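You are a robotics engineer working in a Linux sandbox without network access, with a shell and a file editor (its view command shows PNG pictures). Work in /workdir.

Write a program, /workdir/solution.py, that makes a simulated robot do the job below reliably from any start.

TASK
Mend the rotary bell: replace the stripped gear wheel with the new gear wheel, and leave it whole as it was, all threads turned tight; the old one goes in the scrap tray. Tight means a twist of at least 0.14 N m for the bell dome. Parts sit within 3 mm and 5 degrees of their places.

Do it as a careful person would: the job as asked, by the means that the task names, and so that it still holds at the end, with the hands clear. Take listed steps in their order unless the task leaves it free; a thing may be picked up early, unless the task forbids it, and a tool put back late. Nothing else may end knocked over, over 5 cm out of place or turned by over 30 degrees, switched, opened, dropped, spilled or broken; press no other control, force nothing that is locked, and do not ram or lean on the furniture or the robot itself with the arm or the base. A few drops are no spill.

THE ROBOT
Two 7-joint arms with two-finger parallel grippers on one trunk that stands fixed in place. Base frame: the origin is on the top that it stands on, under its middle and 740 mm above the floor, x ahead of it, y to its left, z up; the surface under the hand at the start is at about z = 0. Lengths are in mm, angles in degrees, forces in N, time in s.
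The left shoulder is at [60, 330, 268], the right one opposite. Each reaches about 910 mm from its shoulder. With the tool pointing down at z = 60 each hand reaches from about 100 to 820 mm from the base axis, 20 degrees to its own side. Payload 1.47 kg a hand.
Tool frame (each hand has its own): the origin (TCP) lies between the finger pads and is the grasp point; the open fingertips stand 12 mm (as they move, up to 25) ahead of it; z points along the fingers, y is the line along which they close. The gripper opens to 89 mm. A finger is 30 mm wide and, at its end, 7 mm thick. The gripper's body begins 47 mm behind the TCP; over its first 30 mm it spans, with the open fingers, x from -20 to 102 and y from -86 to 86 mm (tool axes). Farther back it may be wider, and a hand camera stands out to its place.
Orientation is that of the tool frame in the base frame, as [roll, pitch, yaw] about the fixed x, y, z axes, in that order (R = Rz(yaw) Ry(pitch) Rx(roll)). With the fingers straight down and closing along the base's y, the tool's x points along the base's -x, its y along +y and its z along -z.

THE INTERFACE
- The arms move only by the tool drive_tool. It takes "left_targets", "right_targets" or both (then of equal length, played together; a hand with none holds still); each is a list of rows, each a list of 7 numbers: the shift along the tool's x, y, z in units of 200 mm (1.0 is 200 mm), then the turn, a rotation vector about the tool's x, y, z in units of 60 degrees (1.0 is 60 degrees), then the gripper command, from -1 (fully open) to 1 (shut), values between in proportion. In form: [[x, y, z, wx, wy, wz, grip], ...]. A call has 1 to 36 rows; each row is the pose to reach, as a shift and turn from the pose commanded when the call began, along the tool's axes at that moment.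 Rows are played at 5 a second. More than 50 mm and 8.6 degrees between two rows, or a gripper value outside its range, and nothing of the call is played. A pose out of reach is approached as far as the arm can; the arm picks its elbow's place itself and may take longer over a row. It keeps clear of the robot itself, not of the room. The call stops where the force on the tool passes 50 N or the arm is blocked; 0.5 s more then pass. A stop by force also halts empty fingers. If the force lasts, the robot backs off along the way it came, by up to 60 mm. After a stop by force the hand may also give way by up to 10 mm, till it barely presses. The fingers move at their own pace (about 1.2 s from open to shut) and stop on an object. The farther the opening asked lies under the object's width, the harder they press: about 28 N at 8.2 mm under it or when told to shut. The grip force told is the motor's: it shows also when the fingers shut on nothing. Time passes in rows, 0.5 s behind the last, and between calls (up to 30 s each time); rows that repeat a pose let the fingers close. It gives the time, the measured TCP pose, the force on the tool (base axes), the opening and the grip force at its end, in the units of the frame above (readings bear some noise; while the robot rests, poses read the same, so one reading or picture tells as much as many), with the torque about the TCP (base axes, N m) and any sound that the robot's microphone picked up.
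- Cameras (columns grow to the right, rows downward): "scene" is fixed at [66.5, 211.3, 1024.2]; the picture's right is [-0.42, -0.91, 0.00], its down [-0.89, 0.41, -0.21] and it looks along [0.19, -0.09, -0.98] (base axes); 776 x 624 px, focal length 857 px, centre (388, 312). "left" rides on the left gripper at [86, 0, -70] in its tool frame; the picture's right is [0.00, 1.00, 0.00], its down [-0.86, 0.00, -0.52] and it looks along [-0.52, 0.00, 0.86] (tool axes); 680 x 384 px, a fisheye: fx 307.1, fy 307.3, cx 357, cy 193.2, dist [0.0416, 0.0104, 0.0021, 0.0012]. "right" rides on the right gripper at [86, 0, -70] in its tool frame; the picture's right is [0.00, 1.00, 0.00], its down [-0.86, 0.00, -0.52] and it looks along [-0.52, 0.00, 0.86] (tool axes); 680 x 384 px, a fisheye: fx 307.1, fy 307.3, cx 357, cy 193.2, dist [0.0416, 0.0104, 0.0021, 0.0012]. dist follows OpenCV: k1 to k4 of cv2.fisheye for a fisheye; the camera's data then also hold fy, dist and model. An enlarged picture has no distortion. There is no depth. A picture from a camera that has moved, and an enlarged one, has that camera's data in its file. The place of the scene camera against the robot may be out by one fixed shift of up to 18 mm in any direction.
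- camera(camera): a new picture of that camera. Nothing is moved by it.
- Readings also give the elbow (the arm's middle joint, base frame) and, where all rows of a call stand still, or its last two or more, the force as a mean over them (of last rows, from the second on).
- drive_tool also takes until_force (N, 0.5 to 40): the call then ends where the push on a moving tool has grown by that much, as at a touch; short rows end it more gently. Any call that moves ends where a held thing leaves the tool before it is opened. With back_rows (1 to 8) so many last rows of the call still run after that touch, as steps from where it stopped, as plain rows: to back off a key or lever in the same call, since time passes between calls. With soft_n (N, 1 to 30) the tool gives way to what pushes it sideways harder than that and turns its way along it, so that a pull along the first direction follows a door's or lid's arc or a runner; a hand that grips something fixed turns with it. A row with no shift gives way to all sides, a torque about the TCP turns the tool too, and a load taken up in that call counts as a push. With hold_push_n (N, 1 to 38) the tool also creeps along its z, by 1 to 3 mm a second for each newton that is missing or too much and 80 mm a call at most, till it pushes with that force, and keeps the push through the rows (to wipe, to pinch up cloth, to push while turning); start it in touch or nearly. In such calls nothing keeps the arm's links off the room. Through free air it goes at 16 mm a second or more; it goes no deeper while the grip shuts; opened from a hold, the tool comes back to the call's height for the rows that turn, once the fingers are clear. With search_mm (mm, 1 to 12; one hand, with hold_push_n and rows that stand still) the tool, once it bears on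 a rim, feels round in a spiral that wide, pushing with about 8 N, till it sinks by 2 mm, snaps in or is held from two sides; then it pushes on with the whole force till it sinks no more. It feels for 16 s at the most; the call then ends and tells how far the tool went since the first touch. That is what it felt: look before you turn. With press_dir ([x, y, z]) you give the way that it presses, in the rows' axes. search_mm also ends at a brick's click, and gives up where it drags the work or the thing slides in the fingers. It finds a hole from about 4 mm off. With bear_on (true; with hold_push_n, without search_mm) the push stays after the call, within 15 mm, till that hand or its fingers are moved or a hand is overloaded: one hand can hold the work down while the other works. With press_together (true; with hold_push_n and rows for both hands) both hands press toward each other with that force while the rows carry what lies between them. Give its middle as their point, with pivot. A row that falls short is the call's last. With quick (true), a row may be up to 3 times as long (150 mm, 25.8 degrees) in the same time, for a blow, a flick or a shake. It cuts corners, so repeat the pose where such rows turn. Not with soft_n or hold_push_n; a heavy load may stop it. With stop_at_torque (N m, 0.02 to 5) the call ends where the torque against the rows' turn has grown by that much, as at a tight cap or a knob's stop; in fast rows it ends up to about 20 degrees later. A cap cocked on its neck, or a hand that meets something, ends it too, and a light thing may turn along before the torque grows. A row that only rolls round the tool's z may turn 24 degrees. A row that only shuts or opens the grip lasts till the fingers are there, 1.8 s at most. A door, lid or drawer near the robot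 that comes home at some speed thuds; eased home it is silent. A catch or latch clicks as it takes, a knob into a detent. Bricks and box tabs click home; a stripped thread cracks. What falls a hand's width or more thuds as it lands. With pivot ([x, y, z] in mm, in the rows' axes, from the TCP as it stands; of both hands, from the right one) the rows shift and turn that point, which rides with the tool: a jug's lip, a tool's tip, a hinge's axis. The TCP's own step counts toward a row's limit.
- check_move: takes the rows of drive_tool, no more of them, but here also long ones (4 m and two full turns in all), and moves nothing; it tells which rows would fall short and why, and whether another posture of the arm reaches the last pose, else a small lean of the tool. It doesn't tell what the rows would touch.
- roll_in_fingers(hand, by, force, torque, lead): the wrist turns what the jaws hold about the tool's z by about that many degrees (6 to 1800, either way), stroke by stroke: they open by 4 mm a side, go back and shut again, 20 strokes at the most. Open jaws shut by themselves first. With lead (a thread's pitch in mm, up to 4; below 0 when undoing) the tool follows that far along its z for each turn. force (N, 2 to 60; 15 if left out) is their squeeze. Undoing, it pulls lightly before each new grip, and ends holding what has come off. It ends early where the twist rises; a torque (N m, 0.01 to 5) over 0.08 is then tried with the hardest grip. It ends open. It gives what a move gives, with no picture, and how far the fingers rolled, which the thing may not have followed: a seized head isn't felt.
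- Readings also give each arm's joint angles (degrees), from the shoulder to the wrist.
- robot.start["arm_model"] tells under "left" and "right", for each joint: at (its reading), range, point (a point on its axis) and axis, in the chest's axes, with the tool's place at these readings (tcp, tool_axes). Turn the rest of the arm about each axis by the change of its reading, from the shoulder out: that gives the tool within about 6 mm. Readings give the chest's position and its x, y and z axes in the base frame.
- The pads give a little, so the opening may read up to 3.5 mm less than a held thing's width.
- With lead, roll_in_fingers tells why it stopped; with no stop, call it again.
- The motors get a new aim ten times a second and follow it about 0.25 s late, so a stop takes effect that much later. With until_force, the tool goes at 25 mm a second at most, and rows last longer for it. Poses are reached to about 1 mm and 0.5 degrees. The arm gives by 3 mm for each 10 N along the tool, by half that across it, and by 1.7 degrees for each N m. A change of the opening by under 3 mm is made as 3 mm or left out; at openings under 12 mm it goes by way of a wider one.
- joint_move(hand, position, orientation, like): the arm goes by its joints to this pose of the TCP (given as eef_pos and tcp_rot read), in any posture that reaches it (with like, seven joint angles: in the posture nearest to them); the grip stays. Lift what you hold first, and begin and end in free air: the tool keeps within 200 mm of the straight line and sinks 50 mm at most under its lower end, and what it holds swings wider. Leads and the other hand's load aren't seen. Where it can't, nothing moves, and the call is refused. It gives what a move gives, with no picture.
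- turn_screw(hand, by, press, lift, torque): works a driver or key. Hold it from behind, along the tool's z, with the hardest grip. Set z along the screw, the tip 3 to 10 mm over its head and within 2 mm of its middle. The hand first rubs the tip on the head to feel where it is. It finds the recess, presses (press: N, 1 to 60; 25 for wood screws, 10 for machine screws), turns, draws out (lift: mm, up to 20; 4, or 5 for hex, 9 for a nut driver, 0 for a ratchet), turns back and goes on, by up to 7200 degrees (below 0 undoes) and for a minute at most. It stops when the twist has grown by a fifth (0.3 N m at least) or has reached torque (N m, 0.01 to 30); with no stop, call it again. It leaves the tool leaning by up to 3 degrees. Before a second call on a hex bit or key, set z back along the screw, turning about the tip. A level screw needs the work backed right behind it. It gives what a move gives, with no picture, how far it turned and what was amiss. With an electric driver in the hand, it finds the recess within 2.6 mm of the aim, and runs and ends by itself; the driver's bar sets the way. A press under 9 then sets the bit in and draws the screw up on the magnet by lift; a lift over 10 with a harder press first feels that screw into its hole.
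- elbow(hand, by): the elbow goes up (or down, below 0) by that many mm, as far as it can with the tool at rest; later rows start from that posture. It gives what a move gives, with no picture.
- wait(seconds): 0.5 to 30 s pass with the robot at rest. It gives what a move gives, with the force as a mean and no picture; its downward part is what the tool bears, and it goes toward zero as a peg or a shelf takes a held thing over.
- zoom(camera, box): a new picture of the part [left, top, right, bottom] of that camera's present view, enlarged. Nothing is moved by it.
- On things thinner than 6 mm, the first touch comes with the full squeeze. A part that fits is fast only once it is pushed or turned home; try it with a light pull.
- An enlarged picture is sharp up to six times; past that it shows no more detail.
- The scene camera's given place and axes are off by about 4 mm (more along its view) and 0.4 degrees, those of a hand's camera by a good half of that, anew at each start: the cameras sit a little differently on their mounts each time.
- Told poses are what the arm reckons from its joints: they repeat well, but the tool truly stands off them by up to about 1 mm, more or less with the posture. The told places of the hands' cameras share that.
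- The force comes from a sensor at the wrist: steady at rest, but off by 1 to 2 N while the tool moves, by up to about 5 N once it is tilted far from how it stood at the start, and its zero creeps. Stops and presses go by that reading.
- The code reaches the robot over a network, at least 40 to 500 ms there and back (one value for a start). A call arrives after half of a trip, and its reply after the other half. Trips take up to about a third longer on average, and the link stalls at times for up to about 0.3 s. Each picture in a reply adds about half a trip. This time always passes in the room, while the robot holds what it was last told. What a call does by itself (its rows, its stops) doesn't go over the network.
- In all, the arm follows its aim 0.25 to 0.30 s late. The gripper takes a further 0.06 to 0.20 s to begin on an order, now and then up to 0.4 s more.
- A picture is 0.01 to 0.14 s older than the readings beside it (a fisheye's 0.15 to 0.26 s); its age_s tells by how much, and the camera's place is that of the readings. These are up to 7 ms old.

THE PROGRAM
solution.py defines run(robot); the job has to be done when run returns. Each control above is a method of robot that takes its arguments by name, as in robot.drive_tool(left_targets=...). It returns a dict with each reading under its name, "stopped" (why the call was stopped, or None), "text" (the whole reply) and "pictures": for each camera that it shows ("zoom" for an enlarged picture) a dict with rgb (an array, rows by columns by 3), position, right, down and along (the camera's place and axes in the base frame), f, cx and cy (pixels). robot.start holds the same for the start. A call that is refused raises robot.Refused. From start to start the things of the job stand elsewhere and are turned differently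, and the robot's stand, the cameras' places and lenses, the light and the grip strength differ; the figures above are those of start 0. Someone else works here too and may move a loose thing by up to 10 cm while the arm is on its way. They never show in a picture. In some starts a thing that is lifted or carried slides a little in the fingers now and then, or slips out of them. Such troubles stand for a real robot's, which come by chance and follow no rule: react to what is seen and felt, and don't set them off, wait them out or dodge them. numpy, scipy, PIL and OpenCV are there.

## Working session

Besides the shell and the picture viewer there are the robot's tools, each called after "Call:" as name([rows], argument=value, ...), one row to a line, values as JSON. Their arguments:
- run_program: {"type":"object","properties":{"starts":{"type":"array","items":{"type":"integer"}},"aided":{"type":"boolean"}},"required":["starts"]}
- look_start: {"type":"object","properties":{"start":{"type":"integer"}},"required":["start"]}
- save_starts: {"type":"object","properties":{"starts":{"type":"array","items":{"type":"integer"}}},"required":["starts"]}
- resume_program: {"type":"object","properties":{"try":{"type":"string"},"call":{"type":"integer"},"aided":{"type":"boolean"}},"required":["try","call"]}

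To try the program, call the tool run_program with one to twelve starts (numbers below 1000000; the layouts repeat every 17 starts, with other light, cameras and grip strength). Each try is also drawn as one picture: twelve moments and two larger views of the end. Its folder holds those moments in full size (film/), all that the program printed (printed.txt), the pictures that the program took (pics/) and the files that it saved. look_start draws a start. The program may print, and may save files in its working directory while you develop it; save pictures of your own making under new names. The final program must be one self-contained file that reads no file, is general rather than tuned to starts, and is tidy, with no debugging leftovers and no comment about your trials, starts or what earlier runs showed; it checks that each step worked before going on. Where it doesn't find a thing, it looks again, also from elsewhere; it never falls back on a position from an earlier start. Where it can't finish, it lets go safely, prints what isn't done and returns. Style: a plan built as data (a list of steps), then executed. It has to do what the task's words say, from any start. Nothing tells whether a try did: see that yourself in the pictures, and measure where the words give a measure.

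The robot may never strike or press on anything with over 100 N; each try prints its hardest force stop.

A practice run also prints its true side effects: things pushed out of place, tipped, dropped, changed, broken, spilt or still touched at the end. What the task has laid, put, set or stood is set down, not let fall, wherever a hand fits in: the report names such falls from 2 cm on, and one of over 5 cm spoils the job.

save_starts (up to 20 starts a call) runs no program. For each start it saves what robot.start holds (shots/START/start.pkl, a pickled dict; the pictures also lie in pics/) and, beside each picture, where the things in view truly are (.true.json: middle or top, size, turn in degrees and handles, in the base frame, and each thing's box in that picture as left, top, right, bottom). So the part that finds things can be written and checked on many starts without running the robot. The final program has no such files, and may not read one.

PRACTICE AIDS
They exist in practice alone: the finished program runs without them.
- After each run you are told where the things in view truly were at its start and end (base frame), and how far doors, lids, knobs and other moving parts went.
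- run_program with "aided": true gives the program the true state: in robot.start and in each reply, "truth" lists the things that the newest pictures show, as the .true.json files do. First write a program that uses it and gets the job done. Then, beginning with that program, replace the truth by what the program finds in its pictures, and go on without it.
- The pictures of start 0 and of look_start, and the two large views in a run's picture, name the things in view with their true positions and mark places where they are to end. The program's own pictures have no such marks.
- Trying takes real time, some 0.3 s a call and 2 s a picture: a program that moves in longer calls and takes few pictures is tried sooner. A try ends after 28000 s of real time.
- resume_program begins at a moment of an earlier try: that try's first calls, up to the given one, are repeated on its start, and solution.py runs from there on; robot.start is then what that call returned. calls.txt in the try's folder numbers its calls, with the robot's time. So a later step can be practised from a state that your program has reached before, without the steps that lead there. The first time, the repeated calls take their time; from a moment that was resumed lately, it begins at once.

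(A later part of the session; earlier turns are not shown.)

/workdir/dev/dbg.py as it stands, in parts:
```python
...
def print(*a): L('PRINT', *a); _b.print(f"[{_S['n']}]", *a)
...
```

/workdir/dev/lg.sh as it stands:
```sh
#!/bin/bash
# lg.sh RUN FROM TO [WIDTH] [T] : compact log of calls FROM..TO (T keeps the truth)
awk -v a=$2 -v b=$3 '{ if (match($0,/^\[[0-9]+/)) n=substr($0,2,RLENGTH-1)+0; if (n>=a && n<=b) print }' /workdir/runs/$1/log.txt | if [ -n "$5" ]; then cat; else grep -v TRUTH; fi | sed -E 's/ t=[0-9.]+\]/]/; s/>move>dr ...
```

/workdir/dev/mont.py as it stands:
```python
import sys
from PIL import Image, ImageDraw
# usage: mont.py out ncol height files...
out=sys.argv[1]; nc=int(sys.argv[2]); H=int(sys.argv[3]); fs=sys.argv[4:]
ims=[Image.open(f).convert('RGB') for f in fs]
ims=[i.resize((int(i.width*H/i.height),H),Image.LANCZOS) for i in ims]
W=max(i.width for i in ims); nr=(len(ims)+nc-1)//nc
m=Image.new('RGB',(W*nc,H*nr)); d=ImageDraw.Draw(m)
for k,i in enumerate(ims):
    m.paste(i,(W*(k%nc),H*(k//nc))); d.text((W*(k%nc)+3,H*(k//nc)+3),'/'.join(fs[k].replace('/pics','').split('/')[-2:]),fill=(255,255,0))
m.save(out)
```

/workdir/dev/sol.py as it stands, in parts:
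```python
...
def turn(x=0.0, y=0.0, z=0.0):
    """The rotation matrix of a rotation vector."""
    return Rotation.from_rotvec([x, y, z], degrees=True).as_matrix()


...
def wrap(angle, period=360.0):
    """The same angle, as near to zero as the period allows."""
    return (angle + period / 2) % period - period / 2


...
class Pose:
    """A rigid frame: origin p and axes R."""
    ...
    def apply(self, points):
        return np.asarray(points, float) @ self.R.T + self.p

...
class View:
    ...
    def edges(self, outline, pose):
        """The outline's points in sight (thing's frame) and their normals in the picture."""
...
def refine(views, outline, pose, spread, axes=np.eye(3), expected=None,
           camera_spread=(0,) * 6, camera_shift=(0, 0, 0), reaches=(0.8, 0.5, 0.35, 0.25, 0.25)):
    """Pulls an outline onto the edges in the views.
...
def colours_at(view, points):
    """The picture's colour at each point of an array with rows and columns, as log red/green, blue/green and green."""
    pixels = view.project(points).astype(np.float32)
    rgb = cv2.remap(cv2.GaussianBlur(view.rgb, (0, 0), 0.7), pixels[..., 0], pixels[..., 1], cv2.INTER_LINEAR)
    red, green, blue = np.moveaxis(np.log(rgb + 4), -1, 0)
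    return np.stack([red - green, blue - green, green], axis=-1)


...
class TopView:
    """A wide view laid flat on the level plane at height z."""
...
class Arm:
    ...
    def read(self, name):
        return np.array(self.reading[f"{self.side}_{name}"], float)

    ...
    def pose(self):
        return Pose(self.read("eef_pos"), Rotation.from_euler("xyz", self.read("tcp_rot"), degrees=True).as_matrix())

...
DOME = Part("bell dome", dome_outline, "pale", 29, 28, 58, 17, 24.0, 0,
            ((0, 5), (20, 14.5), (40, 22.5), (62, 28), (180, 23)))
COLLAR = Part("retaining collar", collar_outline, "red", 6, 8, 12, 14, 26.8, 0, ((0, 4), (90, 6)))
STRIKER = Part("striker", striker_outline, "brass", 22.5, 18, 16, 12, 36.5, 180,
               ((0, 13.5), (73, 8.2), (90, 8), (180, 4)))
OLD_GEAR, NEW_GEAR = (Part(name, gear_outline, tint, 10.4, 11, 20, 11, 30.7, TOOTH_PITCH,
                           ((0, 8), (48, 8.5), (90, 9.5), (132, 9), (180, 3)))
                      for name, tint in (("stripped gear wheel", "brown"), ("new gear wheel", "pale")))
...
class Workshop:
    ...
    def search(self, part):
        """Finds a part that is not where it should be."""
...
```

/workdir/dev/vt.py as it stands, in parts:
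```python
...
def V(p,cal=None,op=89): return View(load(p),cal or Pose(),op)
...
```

```bash
cd /workdir; dev/lg.sh 043_start40 356 365 230; echo; dev/lg.sh 043_start44 355 362 230;  dev/lg.sh 043_start44 526 535 230; echo; dev/lg.sh 043_start50 271 300 200
```

```text
[356] FIT inspect retaining collar [338. 262. 0.] 12 -> [337.12 261.75 -0.32] yaw -0.1 tilt 0.9 mid [337.1 261.8 3.7] like 0.64 score 0.51 1s
[357] pick_up>take_standing>reach_in>roomiest>reaches check every row is in reach
[358] take_standing>reach_in>grip>_follow2 1 pos [338.5, 216.5, 141.9] yaw -89.9 F [0.0, 0.3, 0.3] Tz 0.0 op 25.6 0.0 J [-10, -31, 33, 157, 21, 52, -85]
[359] travel>mv>_follow2 4 pos [337.1, 261.3, 142.3] yaw -89.9 F [0.0, -0.1, 0.2] Tz 0.0 op 25.6 0.0 J [-12, -34, 27, 160, 18, 53, -91]
[360] reach_in>mv>_follow2 2 pos [337.1, 261.3, 142.3] yaw -89.9 F [0.2, -0.1, 0.1] Tz 0.0 op 25.6 0.1 J [-12, -34, 27, 160, 18, 53, -91]
[361] reach_in>mv>_follow2 12 {uf 5} pos [337.2, 261.9, 36.4] yaw -89.9 F [0.1, 0.1, 0.4] Tz 0.0 op 25.6 0.0 J [-15, -11, 33, 166, 15, 24, -86]
[362] take_standing>reach_in>drive>_follow2 8 {uf 4} pos [337.5, 261.8, 35.3] yaw -89.9 F [-0.2, 0.0, 1.0] Tz 0.0 op 25.6 0.1 ['stopped in row 3: TOUCH'] J [-16, -11, 33, 166, 14, 24, -86]
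[363] take_standing>close_fingers>grip>_follow2 1 pos [337.4, 261.8, 35.2] yaw -89.9 F [-0.1, 0.1, 0.4] Tz 0.0 op 0.8 0.0 J [-16, -11, 33, 166, 14, 24, -86]
[363] PRINT put the collar on its peg: the fingers did not close on the retaining collar
[364] let_go>grip>_follow2 1 pos [337.4, 261.8, 35.2] yaw -90.4 F [-0.1, 0.1, 0.5] Tz 0.0 op 0.0 22.9 J [-15, -11, 33, 166, 14, 24, -86]
[365] rise>mv>_follow2 7 pos [337.4, 262.9, 141.8] yaw -90.4 F [0.0, 0.2, 0.2] Tz -0.01 op 0.0 22.6 J [-10, -33, 25, 160, 17, 52, -90]
[365] PRINT Not done: put the collar on its peg; put the striker on its peg; measure the gear's pin; put the stripped gear wheel in the scrap tray; fit the new gear wheel; put the striker back; put the collar back; snap the collar

[355] FIT inspect stripped gear wheel [348. -27. 4.] 26 -> [315.3 -57.56 14.09] yaw 147.5 tilt 90.2 mid [318.3 -52.9 14.1] like 0.00 score 0.17 33s
[356] pick_up>take_fallen>reach_in>roomiest>reaches check every row is in reach
[357] take_fallen>reach_in>grip>_follow2 1 pos [348.5, -72.0, 141.8] yaw -89.9 F [-0.1, -0.3, 0.9] Tz -0.01 op 33.1 0.2 J [11, 15, 46, 118, -14, 52, -26]
[358] travel>mv>_follow2 5 pos [295.2, 33.7, 141.4] yaw -71.2 F [0.0, -0.3, 0.9] Tz -0.01 op 33.1 0.2 J [7, -15, 44, 144, 14, 48, -30]
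[359] reach_in>mv>_follow2 2 pos [295.3, 33.7, 142.3] yaw -71.3 F [-0.1, -0.4, 0.8] Tz -0.02 op 33.1 0.0 J [6, -14, 45, 143, 13, 48, -30]
[360] reach_in>mv>_follow2 12 {uf 5} pos [295.0, 33.8, 50.7] yaw -71.3 F [-0.6, -0.4, 1.6] Tz -0.01 op 32.8 0.1 ['stopped in row 11: TOUCH'] J [4, 4, 47, 148, -7, 30, -15]
[360] PRINT put the stripped gear wheel in the scrap tray: the hand did not get to [295. 34. 41.]: stopped in row 11 (left hand): the force on the tool changed by as much as was asked; the commanded pose now lies on the row's line
[361] let_go>grip>_follow2 1 pos [295.3, 33.8, 50.7] yaw -71.3 F [-0.6, -0.3, 1.5] Tz -0.01 op 33.1 0.0 J [4, 4, 47, 148, -7, 30, -15]
[362] rise>mv>_follow2 6 pos [295.9, 33.8, 142.1] yaw -71.2 F [-0.2, -0.3, 0.8] Tz -0.02 op 33.1 0.0 J [7, -14, 44, 143, 14, 48, -31]
[526] pick_up>take_fallen>reach_in>roomiest>reaches check every row is in reach
[527] take_fallen>reach_in>grip>_follow2 1 pos [350.8, -73.2, 141.8] yaw -90.0 F [0.1, -0.7, 0.7] Tz -0.02 op 33.1 0.0 J [-1, 20, 59, 118, -21, 54, -20]
[528] travel>mv>_follow2 7 pos [267.7, 119.8, 142.4] yaw -90.0 F [0.3, -0.6, 0.7] Tz -0.01 op 33.1 0.1 J [2, -38, 44, 157, 31, 56, -70]
[529] reach_in>travel>swing>_follow2 9 pos [267.9, 119.9, 142.0] yaw 80.1 F [0.1, -0.5, 0.8] Tz -0.02 op 33.1 0.1 J [-25, -66, 64, 153, 56, 79, 79]
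[530] reach_in>travel>swing>_follow2 2 pos [267.5, 120.1, 142.1] yaw 108.9 F [0.1, -0.7, 0.7] Tz -0.02 op 33.1 0.0 J [-28, -71, 65, 153, 59, 84, 106]
[531] travel>mv>_follow2 5 pos [296.2, 33.6, 141.9] yaw 108.7 F [0.1, -0.5, 0.6] Tz -0.02 op 33.1 0.1 J [-36, -63, 75, 138, 61, 80, 114]
[532] reach_in>mv>_follow2 2 pos [296.2, 33.7, 141.9] yaw 108.7 F [0.1, -0.5, 0.5] Tz -0.01 op 33.1 0.1 J [-36, -63, 75, 138, 61, 80, 114]
[533] reach_in>mv>_follow2 12 {uf 5} pos [295.1, 34.5, 50.5] yaw 108.7 F [-0.4, -0.8, 1.2] Tz -0.02 op 33.1 0.0 ['stopped in row 11: TOUCH'] J [-40, -57, 92, 142, 69, 63, 112]
[533] PRINT put the stripped gear wheel in the scrap tray: the hand did not get to [296. 34. 41.]: stopped in row 11 (left hand): the force on the tool changed by as much as was asked; the commanded pose now lies on the row's line
[534] let_go>grip>_follow2 1 pos [295.2, 34.6, 50.5] yaw 108.7 F [-0.3, -0.8, 1.0] Tz -0.02 op 33.1 0.0 J [-40, -57, 92, 142, 69, 63, 112]
[535] rise>mv>_follow2 6 pos [295.0, 34.1, 142.6] yaw 108.7 F [0.2, -0.8, 0.6] Tz -0.02 op 33.1 0.1 J [-33, -56, 75, 139, 57, 74, 117]
[535] ===== fit the new gear wheel

[271] FIT inspect striker [240. -78. 0.] 12 -> [239.36 -75.65 17.16] yaw 118.0 tilt 179.4 mid [239.3 -75.6 8.2] like 0.69 score 0.54 10s
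[272] pick_up>tip_striker>reach_in>roomiest>reaches check every row is in reach
[273] tip_striker>reach_in>grip>_follow2 1 pos [330.7, -77.6, 142.7] yaw -90.1 F [-0.2, 0.2, -0.3] Tz 0.0 op 24.0 0.0 J [32, 10, 25, 120, -6, 50, -29]
[274] travel>mv>_follow2 6 pos [241.7, -74.6, 142.8] yaw -61.9 F [-0.1, -0.4, -0.4] Tz 0.0 op 24.0 0.0 J [38, 2, 28, 130, -1, 49, 5]
[275] reach_in>mv>_follow2 2 pos [241.7, -74.3, 141.4] yaw -62.0 F [-0.5, 0.1, -0.3] Tz 0.01 op 24.0 0.0 J [38, 2, 28, 130, -1, 48, 5]
[276] reach_in>mv>_follow2 11 {uf 5} pos [242.1, -74.6, 50.8] yaw -62.0 F [-0.5, -0.4, 0.4] Tz 0.0 op 24.0 0.0 ['stopped in row 11: TOUCH'] J [40, 14, 26, 134, -11, 33, 12]
[277] tip_striker>reach_in>drive>_follow2 9 {uf 4} pos [242.1, -74.4, 50.8] yaw -61.9 F [-0.5, 0.5, 0.4] Tz 0.01 op 24.0 0.0 ['stopped in row 3: TOUCH'] J [40, 14, 26, 134, -11, 34, 12]
[278] put_on>pick_up>tip_striker>_follow2 30 {uf 5} pos [242.2, -74.6, 50.8] yaw -62.0 F [-1.0, -0.2, 0.9] Tz 0.03 op 24.0 0.1 ['stopped in row 1: TOUCH'] J [40, 14, 26, 134, -11, 34, 12]
[279] rise>mv>_follow2 6 pos [242.0, -74.0, 142.2] yaw -62.0 F [-0.5, 0.1, -0.6] Tz 0.0 op 24.0 0.2 J [37, 2, 29, 130, -1, 48, 5]
[280] put_on>pick_up>grip>_follow2 1 pos [242.0, -74.0, 142.0] yaw -62.0 F [-0.5, 0.0, -0.2] Tz 0.0 op 28.1 0.1 J [37, 2, 29, 130, -1, 48, 5]
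[281] locate>search>grip>_follow2 1 pos [242.0, -74.0, 142.0] yaw -62.0 F [-0.3, 0.4, -0.5] Tz 0.0 op 60.0 0.1 J [37, 2, 29, 130, -1, 48, 5]
[282] pick_up>locate>search>inspect>reaches check every row is in reach
[283] travel>mv>_follow2 6 pos [254.3, -18.0, 142.1] yaw -89.8 F [-0.1, -0.1, -0.1] Tz 0.01 op 60.0 0.0 J [36, -7, 25, 140, 4, 47, -32]
[285] pick_up>locate>search>inspect>reaches check every row is in reach
[286] travel>mv>_follow2 5 pos [163.7, -67.8, 141.7] yaw -90.3 F [-0.3, 0.2, 0.1] Tz 0.01 op 60.0 0.1 J [42, -5, 34, 137, 4, 48, -18]
[288] pick_up>locate>search>inspect>reaches check every row is in reach
[289] travel>mv>_follow2 7 pos [343.7, -67.5, 141.6] yaw -89.9 F [-0.5, -0.3, -0.3] Tz 0.01 op 60.0 0.0 J [32, 10, 24, 120, -5, 51, -32]
[290] FIT inspect striker [254. -68. 4.] 14 -> [238.96 -75.24 16.82] yaw 117.9 tilt 179.6 mid [239. -75.2 7.8] like 0.69 score 0.54 12s
[291] pick_up>tip_striker>reach_in>roomiest>reaches check every row is in reach
[292] tip_striker>reach_in>grip>_follow2 1 pos [343.4, -67.4, 141.6] yaw -89.9 F [-0.2, 0.0, -0.3] Tz 0.01 op 24.0 0.1 J [32, 10, 24, 121, -5, 50, -32]
[293] travel>mv>_follow2 5 pos [267.2, 70.1, 141.1] yaw -89.9 F [-0.1, -0.3, -0.4] Tz 0.01 op 24.0 0.1 J [31, -21, 20, 152, 10, 48, -46]
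[294] reach_in>travel>swing>_follow2 9 pos [267.6, 70.2, 142.1] yaw 80.6 F [-0.1, 0.2, -0.5] Tz 0.01 op 24.0 0.0 J [2, -30, 49, 151, 28, 53, 110]
[295] reach_in>travel>swing>_follow2 2 pos [267.2, 69.5, 142.0] yaw 117.8 F [-0.2, 0.0, -0.4] Tz 0.01 op 24.0 0.0 J [-5, -34, 56, 150, 34, 56, 143]
[296] travel>mv>_follow2 6 pos [240.8, -74.2, 142.1] yaw 117.6 F [-0.1, 0.2, 0.0] Tz 0.0 op 24.0 0.0 J [-30, -25, 92, 129, 31, 54, 160]
[297] reach_in>mv>_follow2 2 pos [241.7, -73.1, 142.0] yaw 117.6 F [-0.2, 0.1, -0.2] Tz 0.0 op 24.0 0.1 J [-30, -25, 92, 129, 31, 54, 160]
[298] reach_in>mv>_follow2 11 {uf 5} pos [240.9, -74.1, 50.8] yaw 118.1 F [-0.5, -0.1, 0.7] Tz 0.01 op 24.0 0.0 ['stopped in row 11: TOUCH'] J [-48, -32, 113, 131, 45, 44, 152]
[299] tip_striker>reach_in>drive>_follow2 9 {uf 4} pos [241.0, -74.0, 50.8] yaw 118.1 F [-0.6, 0.2, 0.4] Tz 0.02 op 24.0 0.1 ['stopped in row 3: TOUCH'] J [-48, -32, 113, 131, 45, 44, 152]
[300] put_on>pick_up>tip_striker>_follow2 30 {uf 5} pos [240.9, -74.0, 50.9] yaw 118.1 F [-0.4, 0.0, 0.3] Tz 0.01 op 24.0 0.0 ['stopped in row 1: TOUCH'] J [-48, -32, 113, 131, 45, 44, 152]
```

```bash
cd /workdir; ls runs/043_start44 runs/043_start44/film | head -40; ls runs/043_start44/pics | sed -n '1,400p' | tr '\n' ' ' | cut -c1-1500
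```

```text
runs/043_start44:
calls.txt
film
film.png
fit_011_001.jpg
fit_012_002.jpg
fit_013_003.jpg
fit_014_004.jpg
fit_017_005.jpg
fit_035_006.jpg
fit_084_007.jpg
fit_086_008.jpg
fit_1007_217.jpg
fit_1007_218.jpg
fit_1007_219.jpg
fit_100_009.jpg
fit_1016_220.jpg
fit_1016_221.jpg
fit_1016_222.jpg
fit_101_010.jpg
fit_1025_223.jpg
fit_1025_224.jpg
fit_1025_225.jpg
fit_1034_226.jpg
fit_1034_227.jpg
fit_1034_228.jpg
fit_1043_229.jpg
fit_1043_230.jpg
fit_1043_231.jpg
fit_1052_232.jpg
fit_1052_233.jpg
fit_1052_234.jpg
fit_1061_235.jpg
fit_1061_236.jpg
fit_1061_237.jpg
fit_106_011.jpg
fit_113_012.jpg
fit_116_013.jpg
fit_117_014.jpg
fit_127_015.jpg
000_left.json 000_left.png 000_right.json 000_right.png 000_scene.json 000_scene.png 001_left.json 001_left.png 010_left.json 010_left.png 012_left.json 012_left.png 013_zoom.json 013_zoom.png 014_zoom.json 014_zoom.png 015_zoom.json 015_zoom.png 016_zoom.json 016_zoom.png 019_left.json 019_left.png 020_zoom.json 020_zoom.png 022_left.json 022_left.png 025_left.json 025_left.png 027_zoom.json 027_zoom.png 031_zoom.json 031_zoom.png 034_zoom.json 034_zoom.png 042_zoom.json 042_zoom.png 1000_left.json 1000_left.png 1002_left.json 1002_left.png 1004_left.json 1004_left.png 1010_zoom.json 1010_zoom.png 1013_zoom.json 1013_zoom.png 1016_zoom.json 1016_zoom.png 1018_left.json 1018_left.png 1021_zoom.json 1021_zoom.png 1024_zoom.json 1024_zoom.png 1027_zoom.json 1027_zoom.png 1030_zoom.json 1030_zoom.png 1033_zoom.json 1033_zoom.png 1036_zoom.json 1036_zoom.png 1039_zoom.json 1039_zoom.png 1043_zoom.json 1043_zoom.png 1046_zoom.json 1046_zoom.png 1049_zoom.json 1049_zoom.png 104_zoom.json 104_zoom.png 1052_zoom.json 1052_zoom.png 1055_zoom.json 1055_zoom.png 1058_zoom.json 1058_zoom.png 1061_zoom.json 1061_zoom.png 1064_zoom.json 1064_zoom.png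 1067_zoom.json 1067_zoom.png 106_zoom.json 106_zoom.png 1070_zoom.json 1070_zoom.png 1073_zoom.json 1073_zoom.png 1076_zoom.json 1076_zoom.png 1079_zoom.json 1079_zoom.png 1082_zoom.json 1082_zoom.png 1085_zoom.json 1085_zoom.png 1088_zoom.json 1088_zoom.png 1092_zoom.json 1092_zoom.png 1095_zoom.json 1095_zoom.png 1098_zoom.json 1098_zoom.png
```

```bash
cd /workdir; ls runs/043_start44/fit_21[34]* runs/043_start50/fit_27[01]* runs/043_start40/fit_35[56]* runs/043_start51/fit_196*; python3 dev/mont.py /tmp/m.png 3 400 runs/043_start44/fit_214* runs/043_start50/fit_271* runs/043_start40/fit_356* runs/043_start51/fit_196*
```

```text
runs/043_start40/fit_356_039.jpg
runs/043_start40/fit_356_040.jpg
runs/043_start40/fit_356_041.jpg
runs/043_start44/fit_214_033.jpg
runs/043_start44/fit_214_034.jpg
runs/043_start44/fit_214_035.jpg
runs/043_start50/fit_271_036.jpg
runs/043_start50/fit_271_037.jpg
runs/043_start50/fit_271_038.jpg
runs/043_start51/fit_196_024.jpg
runs/043_start51/fit_196_025.jpg
runs/043_start51/fit_196_026.jpg
```

View /tmp/m.png

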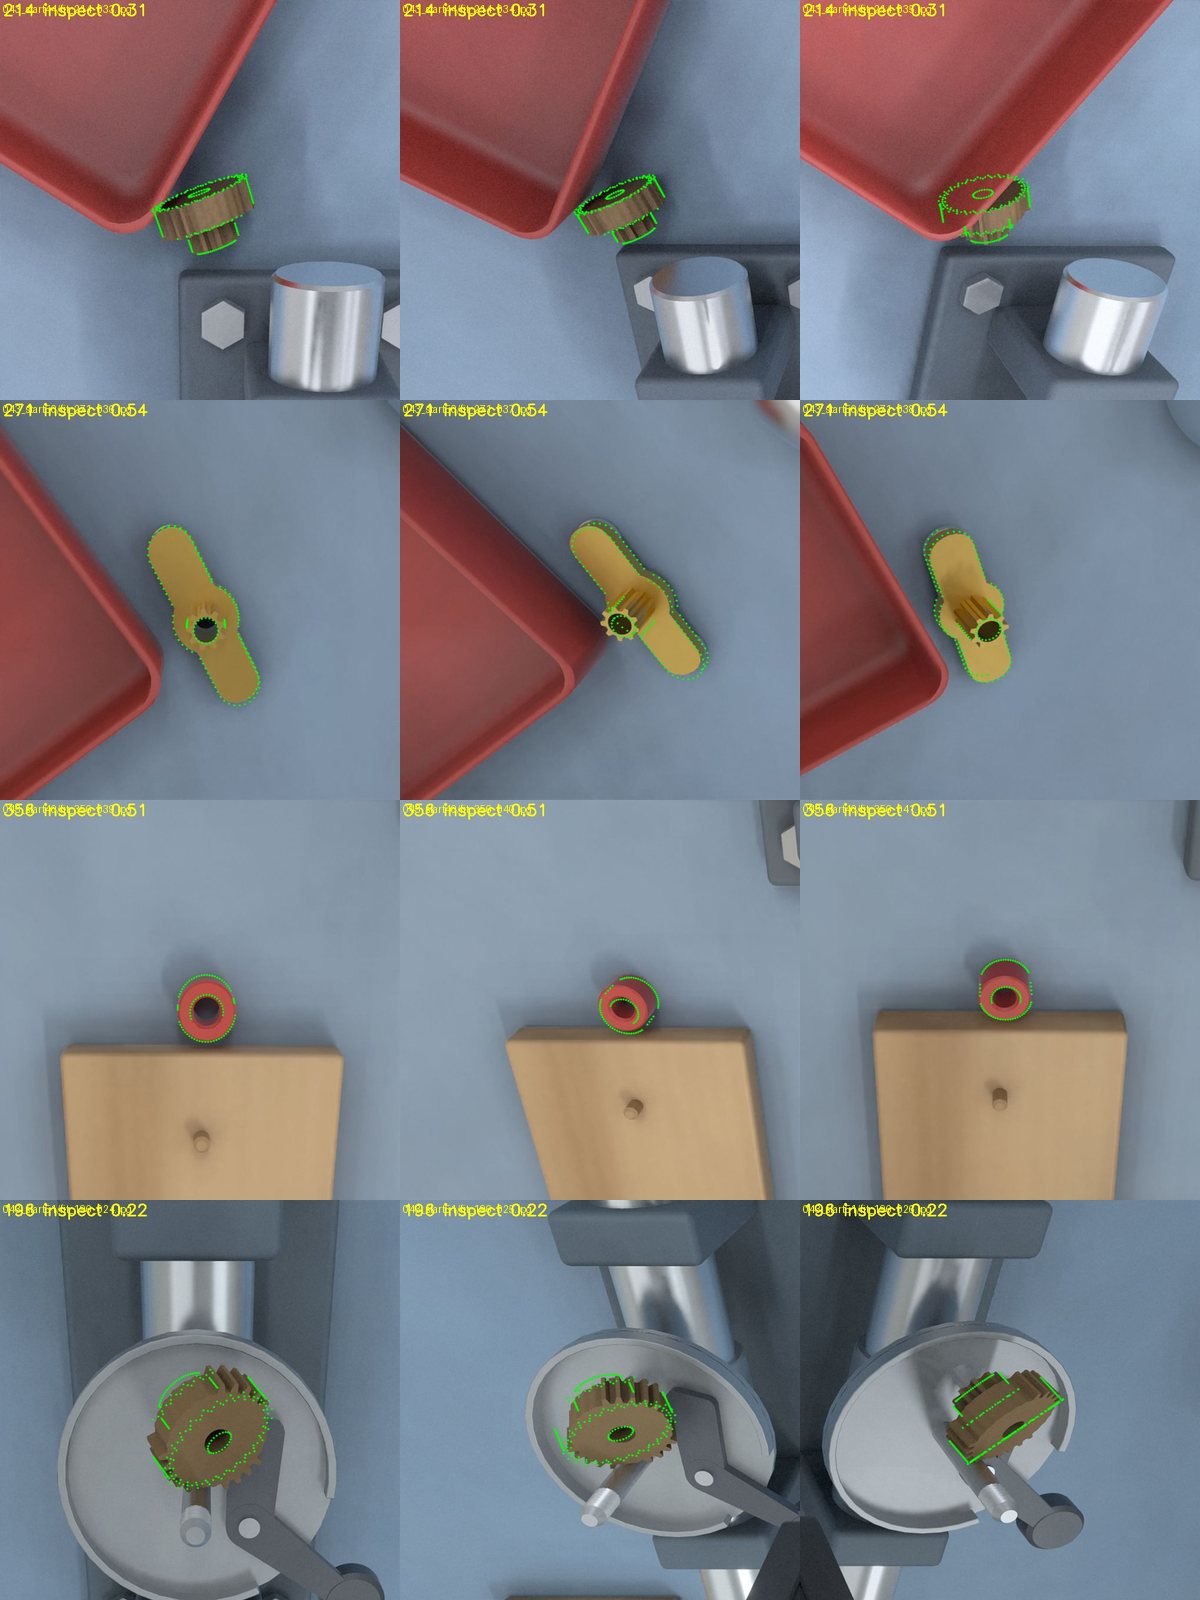

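```bash
cd /workdir; cat dev/mkstate.py dev/dbg.py dev/ed.py dev/build.sh; sed -n 1,60p dev/t_room.py
```

```text
"""mkstate.py RUN CALL 'code' : experiment that rebuilds the shop's state at that call and runs the code."""
import sys,re
run,call,code=sys.argv[1],int(sys.argv[2]),sys.argv[3]
T={}; st=None
for l in open(f'/workdir/runs/{run}/log.txt'):
    m=re.match(r'\[(\d+)',l)
    if m and int(m[1])>call: break
    if 'STATE' in l: st=l
    m=re.search(r'TRUTH (.*?) (\[.*\]) (\S+) (\S+)',l)
    if m: T[m[1]]=(eval(m[2]),float(m[3]),float(m[4]))
v=[[float(x) for x in g.split()] for g in re.findall(r'\[([-\d. e]+)\]',st[st.index('STATE'):])]
N={'bell dome':'DOME','retaining collar':'COLLAR','bell striker':'STRIKER','stripped gear wheel':'OLD_GEAR','new gear wheel':'NEW_GEAR'}
print(f'''
def _run(robot):
    shop = _S['shop'] = Workshop(robot); arm = shop.arm
    arm.posture = np.array([-54.7, -35.1, 41.2, 128.1, 22.6, 80.4])
    shop.correction = Pose({v[0]}, turn(*{v[1]})); shop.bell = upright({v[2]}, -90)
    for _, view in zip(range(5), shop.stations()): shop.note_surface(view)''')
for k,(c,y,t) in T.items():
    if k in N:
        print(f"    shop.places[{N[k]}] = upright(np.array({c}) - [0, 0, {N[k]}.height / 2], {y}); shop.seats[{N[k]}] = ASTRAY; shop.free |= map_range(np.array({c})) < {N[k]}.radius + 25 if {c[2]} < 15 else False")
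print('    '+code.replace('\n','\n    '))


# ===================== practice logging (not part of the final program)
import sys as _sys, builtins as _b, traceback as _tb
from PIL import Image as _Image
np.set_printoptions(suppress=True, linewidth=200)
_log = open('log.txt', 'w', buffering=1)
_S = dict(n=0, t=0, truth={}, fit=0, shop=None)
def L(*a): _b.print(f"[{_S['n']} t={_S['t']}]", *a, file=_log)
def print(*a): L('PRINT', *a); _b.print(f"[{_S['n']}]", *a)
def _ps(p): return f'{np.round(p.p,2)} yaw {p.yaw:.1f} tilt {p.tilt:.1f}' if p else 'None'
_NAMES = ('bell dome','retaining collar','bell striker','stripped gear wheel','new gear wheel','scrap tray','bell parts board')
class _Robot:
    def __init__(s, r): s._r = r; s.start = r.start; s.Refused = r.Refused
    def __getattr__(s, name):
        f = getattr(s._r, name)
        def call(**kw):
            _S['n'] += 1
            r = f(**kw); _S['t'] = r.get('t', _S['t'])
            who = '>'.join(fr.name for fr in _tb.extract_stack()[-6:-1] if fr.name not in ('follow', 'attempt', 'run', '_attempt', 'transfer', '<module>', '_run', '_run_code'))
            if 'left_eef_pos' in r:
                rows = kw.get('left_targets', [])
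                o = {k: v for k, v in kw.items() if 'targets' not in k and k != 'hand'}
                ex = [l.replace(' (left hand)', '').replace('the force on the tool changed by as much as was asked', 'TOUCH').replace("; the commanded pose now lies", ';;').split(';;')[0][:170] for l in r['text'].split('\n') if not l.startswith(('left_', 'right_', 'chest', 't:', 'stops so far', 'left joints', 'right joints')) and l.strip()]
                L(who, len(rows), o or '', 'pos', r['left_eef_pos'], 'rot', r['left_tcp_rot'], 'F', r['left_wrist_force'], 'Tz', r['left_ft_torque'][2], 'op', r['left_opening'], r['left_grasp_force'], ex or '', 'J', [round(a) for a in r['left_joint angles']])
            elif name == 'check_move': L(who, 'check', r['text'][:90].replace('\n', ' '))
            else: L(who, name)
            for t in r.get('truth', []) if isinstance(r.get('truth', []), list) else []:
                if t['name'] in _NAMES:
                    v = (t['centre'], t['yaw'], t['tilt'])
                    if _S['truth'].get(t['name']) != v: L('      TRUTH', t['name'], *v)
                    _S['truth'][t['name']] = v
            return r
        return call
def _draw(view, outline, fit, tag):
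    im = np.clip((view.rgb / 255) ** 0.7 * 255, 0, 255).astype(np.uint8).copy()
    pts, n = view.edges(outline, fit.pose)
    for a in view.project(fit.pose.apply(pts), view.camera @ fit.camera_change):
        if np.abs(a).max() < 1e4: cv2.circle(im, (int(a[0] * 16), int(a[1] * 16)), 20, (0, 255, 0), -1, cv2.LINE_AA, 4)
    cv2.putText(im, f'{tag} {fit.score:.2f}', (5, 26), 0, 0.9, (255, 255, 0), 2)
    _S['fit'] += 1
    _Image.fromarray(im).save(f"fit_{_S['n']:03d}_{_S['fit']:03d}.jpg", quality=80)
_match = match
def match(view, outline, *a, **k):
    f = _match(view, outline, *a, **k); who = _tb.extract_stack()[-2].name
    L('   FIT', who, outline.__name__, _ps(f.pose), f'score {f.score:.2f}'); _draw(view, outline, f, f"{_S['n']} {who}")
    return f
_mr = match_resting
def match_resting(views, part, point, span, in_bell):
    import time; t0 = time.process_time(); fs = list(_mr(views, part, point, span, in_bell)); f = max(fs, key=lambda f: f.score)
    L('   FIT inspect', part.name, np.round(point), span, '->', _ps(f.pose), 'mid', np.round(f.pose.apply([0, 0, part.height / 2]), 1), f"like {max(_S['shop'].likeness(part, g, views) for g in fs):.2f}", f'score {f.score:.2f} {time.process_time() - t0:.0f}s')
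    for v in views: _draw(v, part.outline, f, f"{_S['n']} inspect")
    return fs
_sih = Workshop.sight_in_hand
def _sih2(s):
    a = s.grasp; _sih(s); g = s.grasp
    L('   GRASP', s.held.name, np.round(a.p, 2), '->', np.round(g.p, 2), 'lean', np.round(np.degrees(g.R[:2, 2]), 1), 'turn', np.round(turn_vector(g.R @ a.R.T), 1))
Workshop.sight_in_hand = _sih2
_attempt = attempt
def attempt(shop, step):
    L('=====', step.words); _S['shop'] = shop
    ok = _attempt(shop, step)
    L('   STATE cal', np.round(shop.correction.p, 2), np.round(turn_vector(shop.correction.R), 2), 'bell', _ps(shop.bell), 'board', _ps(shop.board), 'tray', _ps(shop.tray))
    return ok
_run = run
def run(robot):
    try: _run(_Robot(robot))
    except Exception: L(_tb.format_exc()); raise
    _b.print('calls', _S['n'], 't', _S['t'])
def sub(f, a, b):
    p='/workdir/dev/src/'+f; s=open(p).read(); assert s.count(a)==1,(f,a[:60],s.count(a)); open(p,'w').write(s.replace(a,b))
def between(f, a, b, new):
    p='/workdir/dev/src/'+f; s=open(p).read(); i=s.index(a); j=s.index(b,i) if b else len(s); open(p,'w').write(s[:i]+new+s[j:])
#!/bin/bash
# build.sh [extra files...] : concatenates the sources into solution.py
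cd /workdir
cat dev/src/*.py > dev/sol.py
cat dev/sol.py "$@" > solution.py
from vt import *
import re
class FakeArm:
    def reaches(s,*a): return True
def shop_for(r):
    log=open(r+'/log.txt').read()
    T={}
    for m in re.finditer(r'TRUTH (.*?) \[(.*?)\] (\S+) (\S+)',log): T.setdefault(m[1],(np.array(eval(m[2])),float(m[3])))
    n=len(re.findall(r'survey>stations>wide_view',log))
    pics=sorted(glob.glob(r+'/pics/*_left.png')); pics=[p for p in pics if not p.split('/')[-1].startswith('000')][1:1+n]
    s=Workshop.__new__(Workshop); s.arm=FakeArm(); s.seen,s.free,s.tall=np.zeros((3,*MAP_POINTS.shape[:2]),bool); s.board=s.tray=None; s.work_yaw=90; s.places={}; s.seats={}
    out=''
    for p in pics:
        b,t=s.note_surface(V(p))
        out+=f" B{np.round((b.p-T['bell parts board'][0])[:2])}{wrap(b.yaw-T['bell parts board'][1],180):.0f}" if b else ' B-'
        out+=f" T{np.round((t.p-T['scrap tray'][0])[:2])}{wrap(t.yaw-T['scrap tray'][1],180):.0f}" if t else ' T-'
    s.places[DOME]=upright(T['bell dome'][0]-[0,0,14]); s.places[NEW_GEAR]=upright(T['new gear wheel'][0]*[1,1,0])
    s.bell=min((s.places[DOME].at_height(0).spun(yaw) for yaw in range(0,180,10)),key=lambda stand:s.free[map_box(stand,*STAND_SIZE)].mean())
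    known=map_box(s.tray,150,120)|map_box(s.board,160,80)|(map_range(s.bell.p)<120)
    s.tall=cv2.morphologyEx((s.seen&~s.free&~known).astype(np.uint8),cv2.MORPH_OPEN,disc(16))>0
    return s,out
def px(p): return (int(len(MAP_Y)-1-map_cell(p)[1]),int(len(MAP_X)-1-map_cell(p)[0]))
if __name__=='__main__':
    ims=[]
    for r in sorted(glob.glob('/workdir/runs/025_start*')+glob.glob('/workdir/runs/023_start[2-7]')):
        s,out=shop_for(r); y0=s.bell.yaw; s.bell=upright(s.bell.p,-90)
        t0=time.time(); d,_=s.free_spot(DOME); s.places[DOME]=upright(d)
        g=s.places[NEW_GEAR].p+[0,0,30.7]; gy=s.best_yaw(NEW_GEAR,g); ty=s.best_yaw(NEW_GEAR,s.tray.p+[0,0,34.7]); room=s.room(NEW_GEAR)
        st,sy=s.free_spot(NEW_GEAR,62)
        print(r[-8:],out,'| stand',round(y0),'dome',d[:2],'gear yaw',gy,f'{room.crowding(hand_pose(g,gy),31):.1f}','tray',ty,'stage',st[:2],sy,f'{room.crowding(corner_grip(st,sy,62,0),33):.1f} {time.time()-t0:.1f}s')
        im=cv2.applyColorMap(np.clip(np.sqrt(room.heights)*20,0,255).astype(np.uint8)[::-1,::-1].copy(),cv2.COLORMAP_VIRIDIS)[...,::-1].copy()
        for tool,c in ((hand_pose(g,gy),(255,255,255)),(corner_grip(st,sy,62,0),(255,80,80))):
            for q in tool.apply(hand_envelope(31)):
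                if q[2]<100: cv2.circle(im,px(q),0,c)
        ims.append(im)
    sheet(ims[:12],nc=3)
```

```bash
cd /workdir; nproc; free -g | head -2; cat dev/vt.py; cat dev/t_tint2.py; grep -l "FIT inspect" runs/*/log.txt | wc -l; cat runs/*/log.txt | grep -c "FIT inspect"; du -sh runs
```

```text
2
               total        used        free      shared  buff/cache   available
Mem:               3           0           3           0           0           3
import sys,json,glob,time; sys.path.insert(0,'/workdir/dev')
from sol import *
import sol
from PIL import Image
def load(p):
    p=p.replace('.png','').replace('.json','')
    c=json.load(open(p+'.json')); c['rgb']=np.array(Image.open(p+'.png').convert('RGB')); return c
CAL1=Pose([-.1,-1.63,-.61],turn(-.14,.07,.3)); np.set_printoptions(suppress=True,linewidth=200)
def V(p,cal=None,op=89): return View(load(p),cal or Pose(),op)
def draw(view,outline,fit,txt=''):
    im=np.clip((view.rgb/255)**0.7*255,0,255).astype(np.uint8).copy()
    pts,n=view.edges(outline,fit.pose)
    for a in view.project(fit.pose.apply(pts),view.camera@fit.camera_change): cv2.circle(im,(int(a[0]*16),int(a[1]*16)),20,(0,255,0),-1,cv2.LINE_AA,4)
    cv2.putText(im,f'{txt} {fit.score:.2f}',(5,22),0,0.7,(255,255,0),2)
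    return im
def sheet(ims,out='/tmp/a.png',nc=4,size=None):
    if size: ims=[cv2.resize(i,(int(size*i.shape[1]/i.shape[0]),size),interpolation=cv2.INTER_AREA) for i in ims]
    H=max(i.shape[0] for i in ims); W=max(i.shape[1] for i in ims)
    ims=[np.pad(i,((0,H-i.shape[0]),(0,W-i.shape[1]),(0,0))) for i in ims]
    ims+=[np.zeros_like(ims[0])]*(-len(ims)%nc)
    Image.fromarray(np.vstack([np.hstack(ims[i:i+nc]) for i in range(0,len(ims),nc)])).save(out)
def ps(p): return f'{np.round(p.p,2)} yaw {p.yaw:.1f} tilt {p.tilt:.1f}'
def cs(p): return f'{np.round(p.p,2)} {np.round(turn_vector(p.R),2)}'
RUNS=sorted(glob.glob('/workdir/runs/01[89]_start*'))
def zooms(r): return sorted(glob.glob(r+'/pics/*zoom.png'))
from vt import *
import re
# colour of the new gear wheel and table in wide views of many starts
for r in sorted(glob.glob('/workdir/runs/02[3578]_start*')):
    log=open(r+'/log.txt').read()
    T={}
    for m in re.finditer(r'TRUTH (.*?) \[(.*?)\] (\S+) (\S+)',log): T.setdefault(m[1],np.array(eval(m[2])))
    out=r[-12:]
    for name,off,tint in (('new gear wheel',5,'pale'),('bell parts board',0,'wood'),('scrap tray',-9,'red')):
        for p in sorted(glob.glob(r+'/pics/*_left.png'))[2:7]:
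            v=V(p); top=TopView(v,T[name][2]+off); near=(map_range(T[name])<12)&top.seen
            if near.sum()>100:
                c=top.colours[near]; d=np.linalg.norm(c[:,:2],axis=1); out+=f' {tint} {np.round(np.median(c[d>=np.percentile(d,60)],0),2)}'; break
    print(out,'table',np.round(top.table_colour,2))
43
436
4.0G	runs
```

```bash
cd /workdir; cat > dev/t_like.py <<'E'
from vt import *
import re,pickle,os
from multiprocessing import Pool
P={p.name:p for p in (DOME,COLLAR,STRIKER,OLD_GEAR,NEW_GEAR)}
TN={'striker':'bell striker'}
def nums(s): return np.array([float(x) for x in s.replace(',',' ').split()])
def cases():
    for r in sorted(glob.glob('/workdir/runs/0[34]*_start*')):
        if not os.path.exists(r+'/log.txt'): continue
        L=open(r+'/log.txt').read().split('\n')
        if not any('FIT inspect' in l for l in L): continue
        zs=sorted(glob.glob(r+'/pics/*_zoom.png'),key=lambda p:int(p.split('/')[-1].split('_')[0]))
        ws=sorted(glob.glob(r+'/pics/*_left.png'),key=lambda p:int(p.split('/')[-1].split('_')[0]))
        nz=sum(l.endswith(' zoom') for l in L)
        if nz!=len(zs) or not any('STATE' in l for l in L[:400]): print('skip',r,nz,len(zs)); continue
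        T={}; k=0; cal=None; run=[]
        for l in L:
            if l.endswith(' zoom'): 
                k+=1
                if 'inspect' in l: run.append(zs[k-1])
            m=re.search(r'TRUTH (.*?) \[(.*?)\] (\S+) (\S+)',l)
            if m: T[m[1]]=(nums(m[2]),float(m[4]))
            if 'STATE' in l:
                v=[nums(g) for g in re.findall(r'\[([-\d. e]+)\]',l[l.index('STATE'):])]; cal=(v[0],v[1])
            m=re.search(r'^\[(\d+).*FIT inspect (.*?) \[.*?\] \d+ -> \[(.*?)\] yaw (\S+) tilt (\S+) mid \[(.*?)\].*score (\S+)',l)
            if m:
                t=T.get(TN.get(m[2],m[2]))
                if t is not None and float(m[7])>0.17 and len(run)>=2 and cal:
                    yield dict(run=r[-12:],call=int(m[1]),part=m[2],foot=nums(m[3]),yaw=float(m[4]),tilt=float(m[5]),mid=nums(m[6]),score=float(m[7]),true=t,pics=run[-3:],wide=ws[3],cal=cal)
                run=[]
def work(c):
    part=P[c['part']]; cal=Pose(c['cal'][0],turn(*c['cal'][1])); views=[V(p,cal,60) for p in c['pics']]
    z=c['mid']-c['foot']; z/=np.linalg.norm(z); best=None
    a=np.cross([0,0,1],z); a=a/np.linalg.norm(a) if np.linalg.norm(a)>1e-3 else np.array([1.,0,0])
    R=turn(*(a*c['tilt']))
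    spins=np.arange(0,360,1.0) if part is STRIKER else np.arange(4)*part.period/4 if part.period else [0]
    poses=[Pose(c['foot'],R@turn(z=s)) for s in spins]
    if part is STRIKER: poses=[min(poses,key=lambda p:abs(wrap(p.yaw-c['yaw'])))]
    f=max((refine(views,part.outline,p,(3,3,3,8,8,8)) for p in poses),key=lambda f:f.score)
    tc=TopView(V(c['wide']),0).table_colour
    waist=f.pose.apply([0,0,part.waist]); c['cols']={}
    for s in (0.5,0.7,0.85,1.25,1.6):
        c['cols'][s]=[colours_at(v,waist+s*(f.pose.apply(v.edges(part.outline,f.pose)[0])-waist)[None])[0]-tc for v in views if len(v.edges(part.outline,f.pose)[0])]
    c['pose']=(f.pose.p,f.pose.R); c['score2']=f.score; c['tc']=tc
    return c
if __name__=='__main__':
    cs_=list(cases()); print(len(cs_))
    with Pool(2) as p: out=p.map(work,cs_,4)
    pickle.dump(out,open('/workdir/dev/like.pkl','wb'))
E
dev/build.sh; cd dev; time OMP_NUM_THREADS=1 python3 t_like.py 2>&1 | tail -30
```

```text
285
real	1m13.274s
user	2m10.971s
sys	0m11.213s
```

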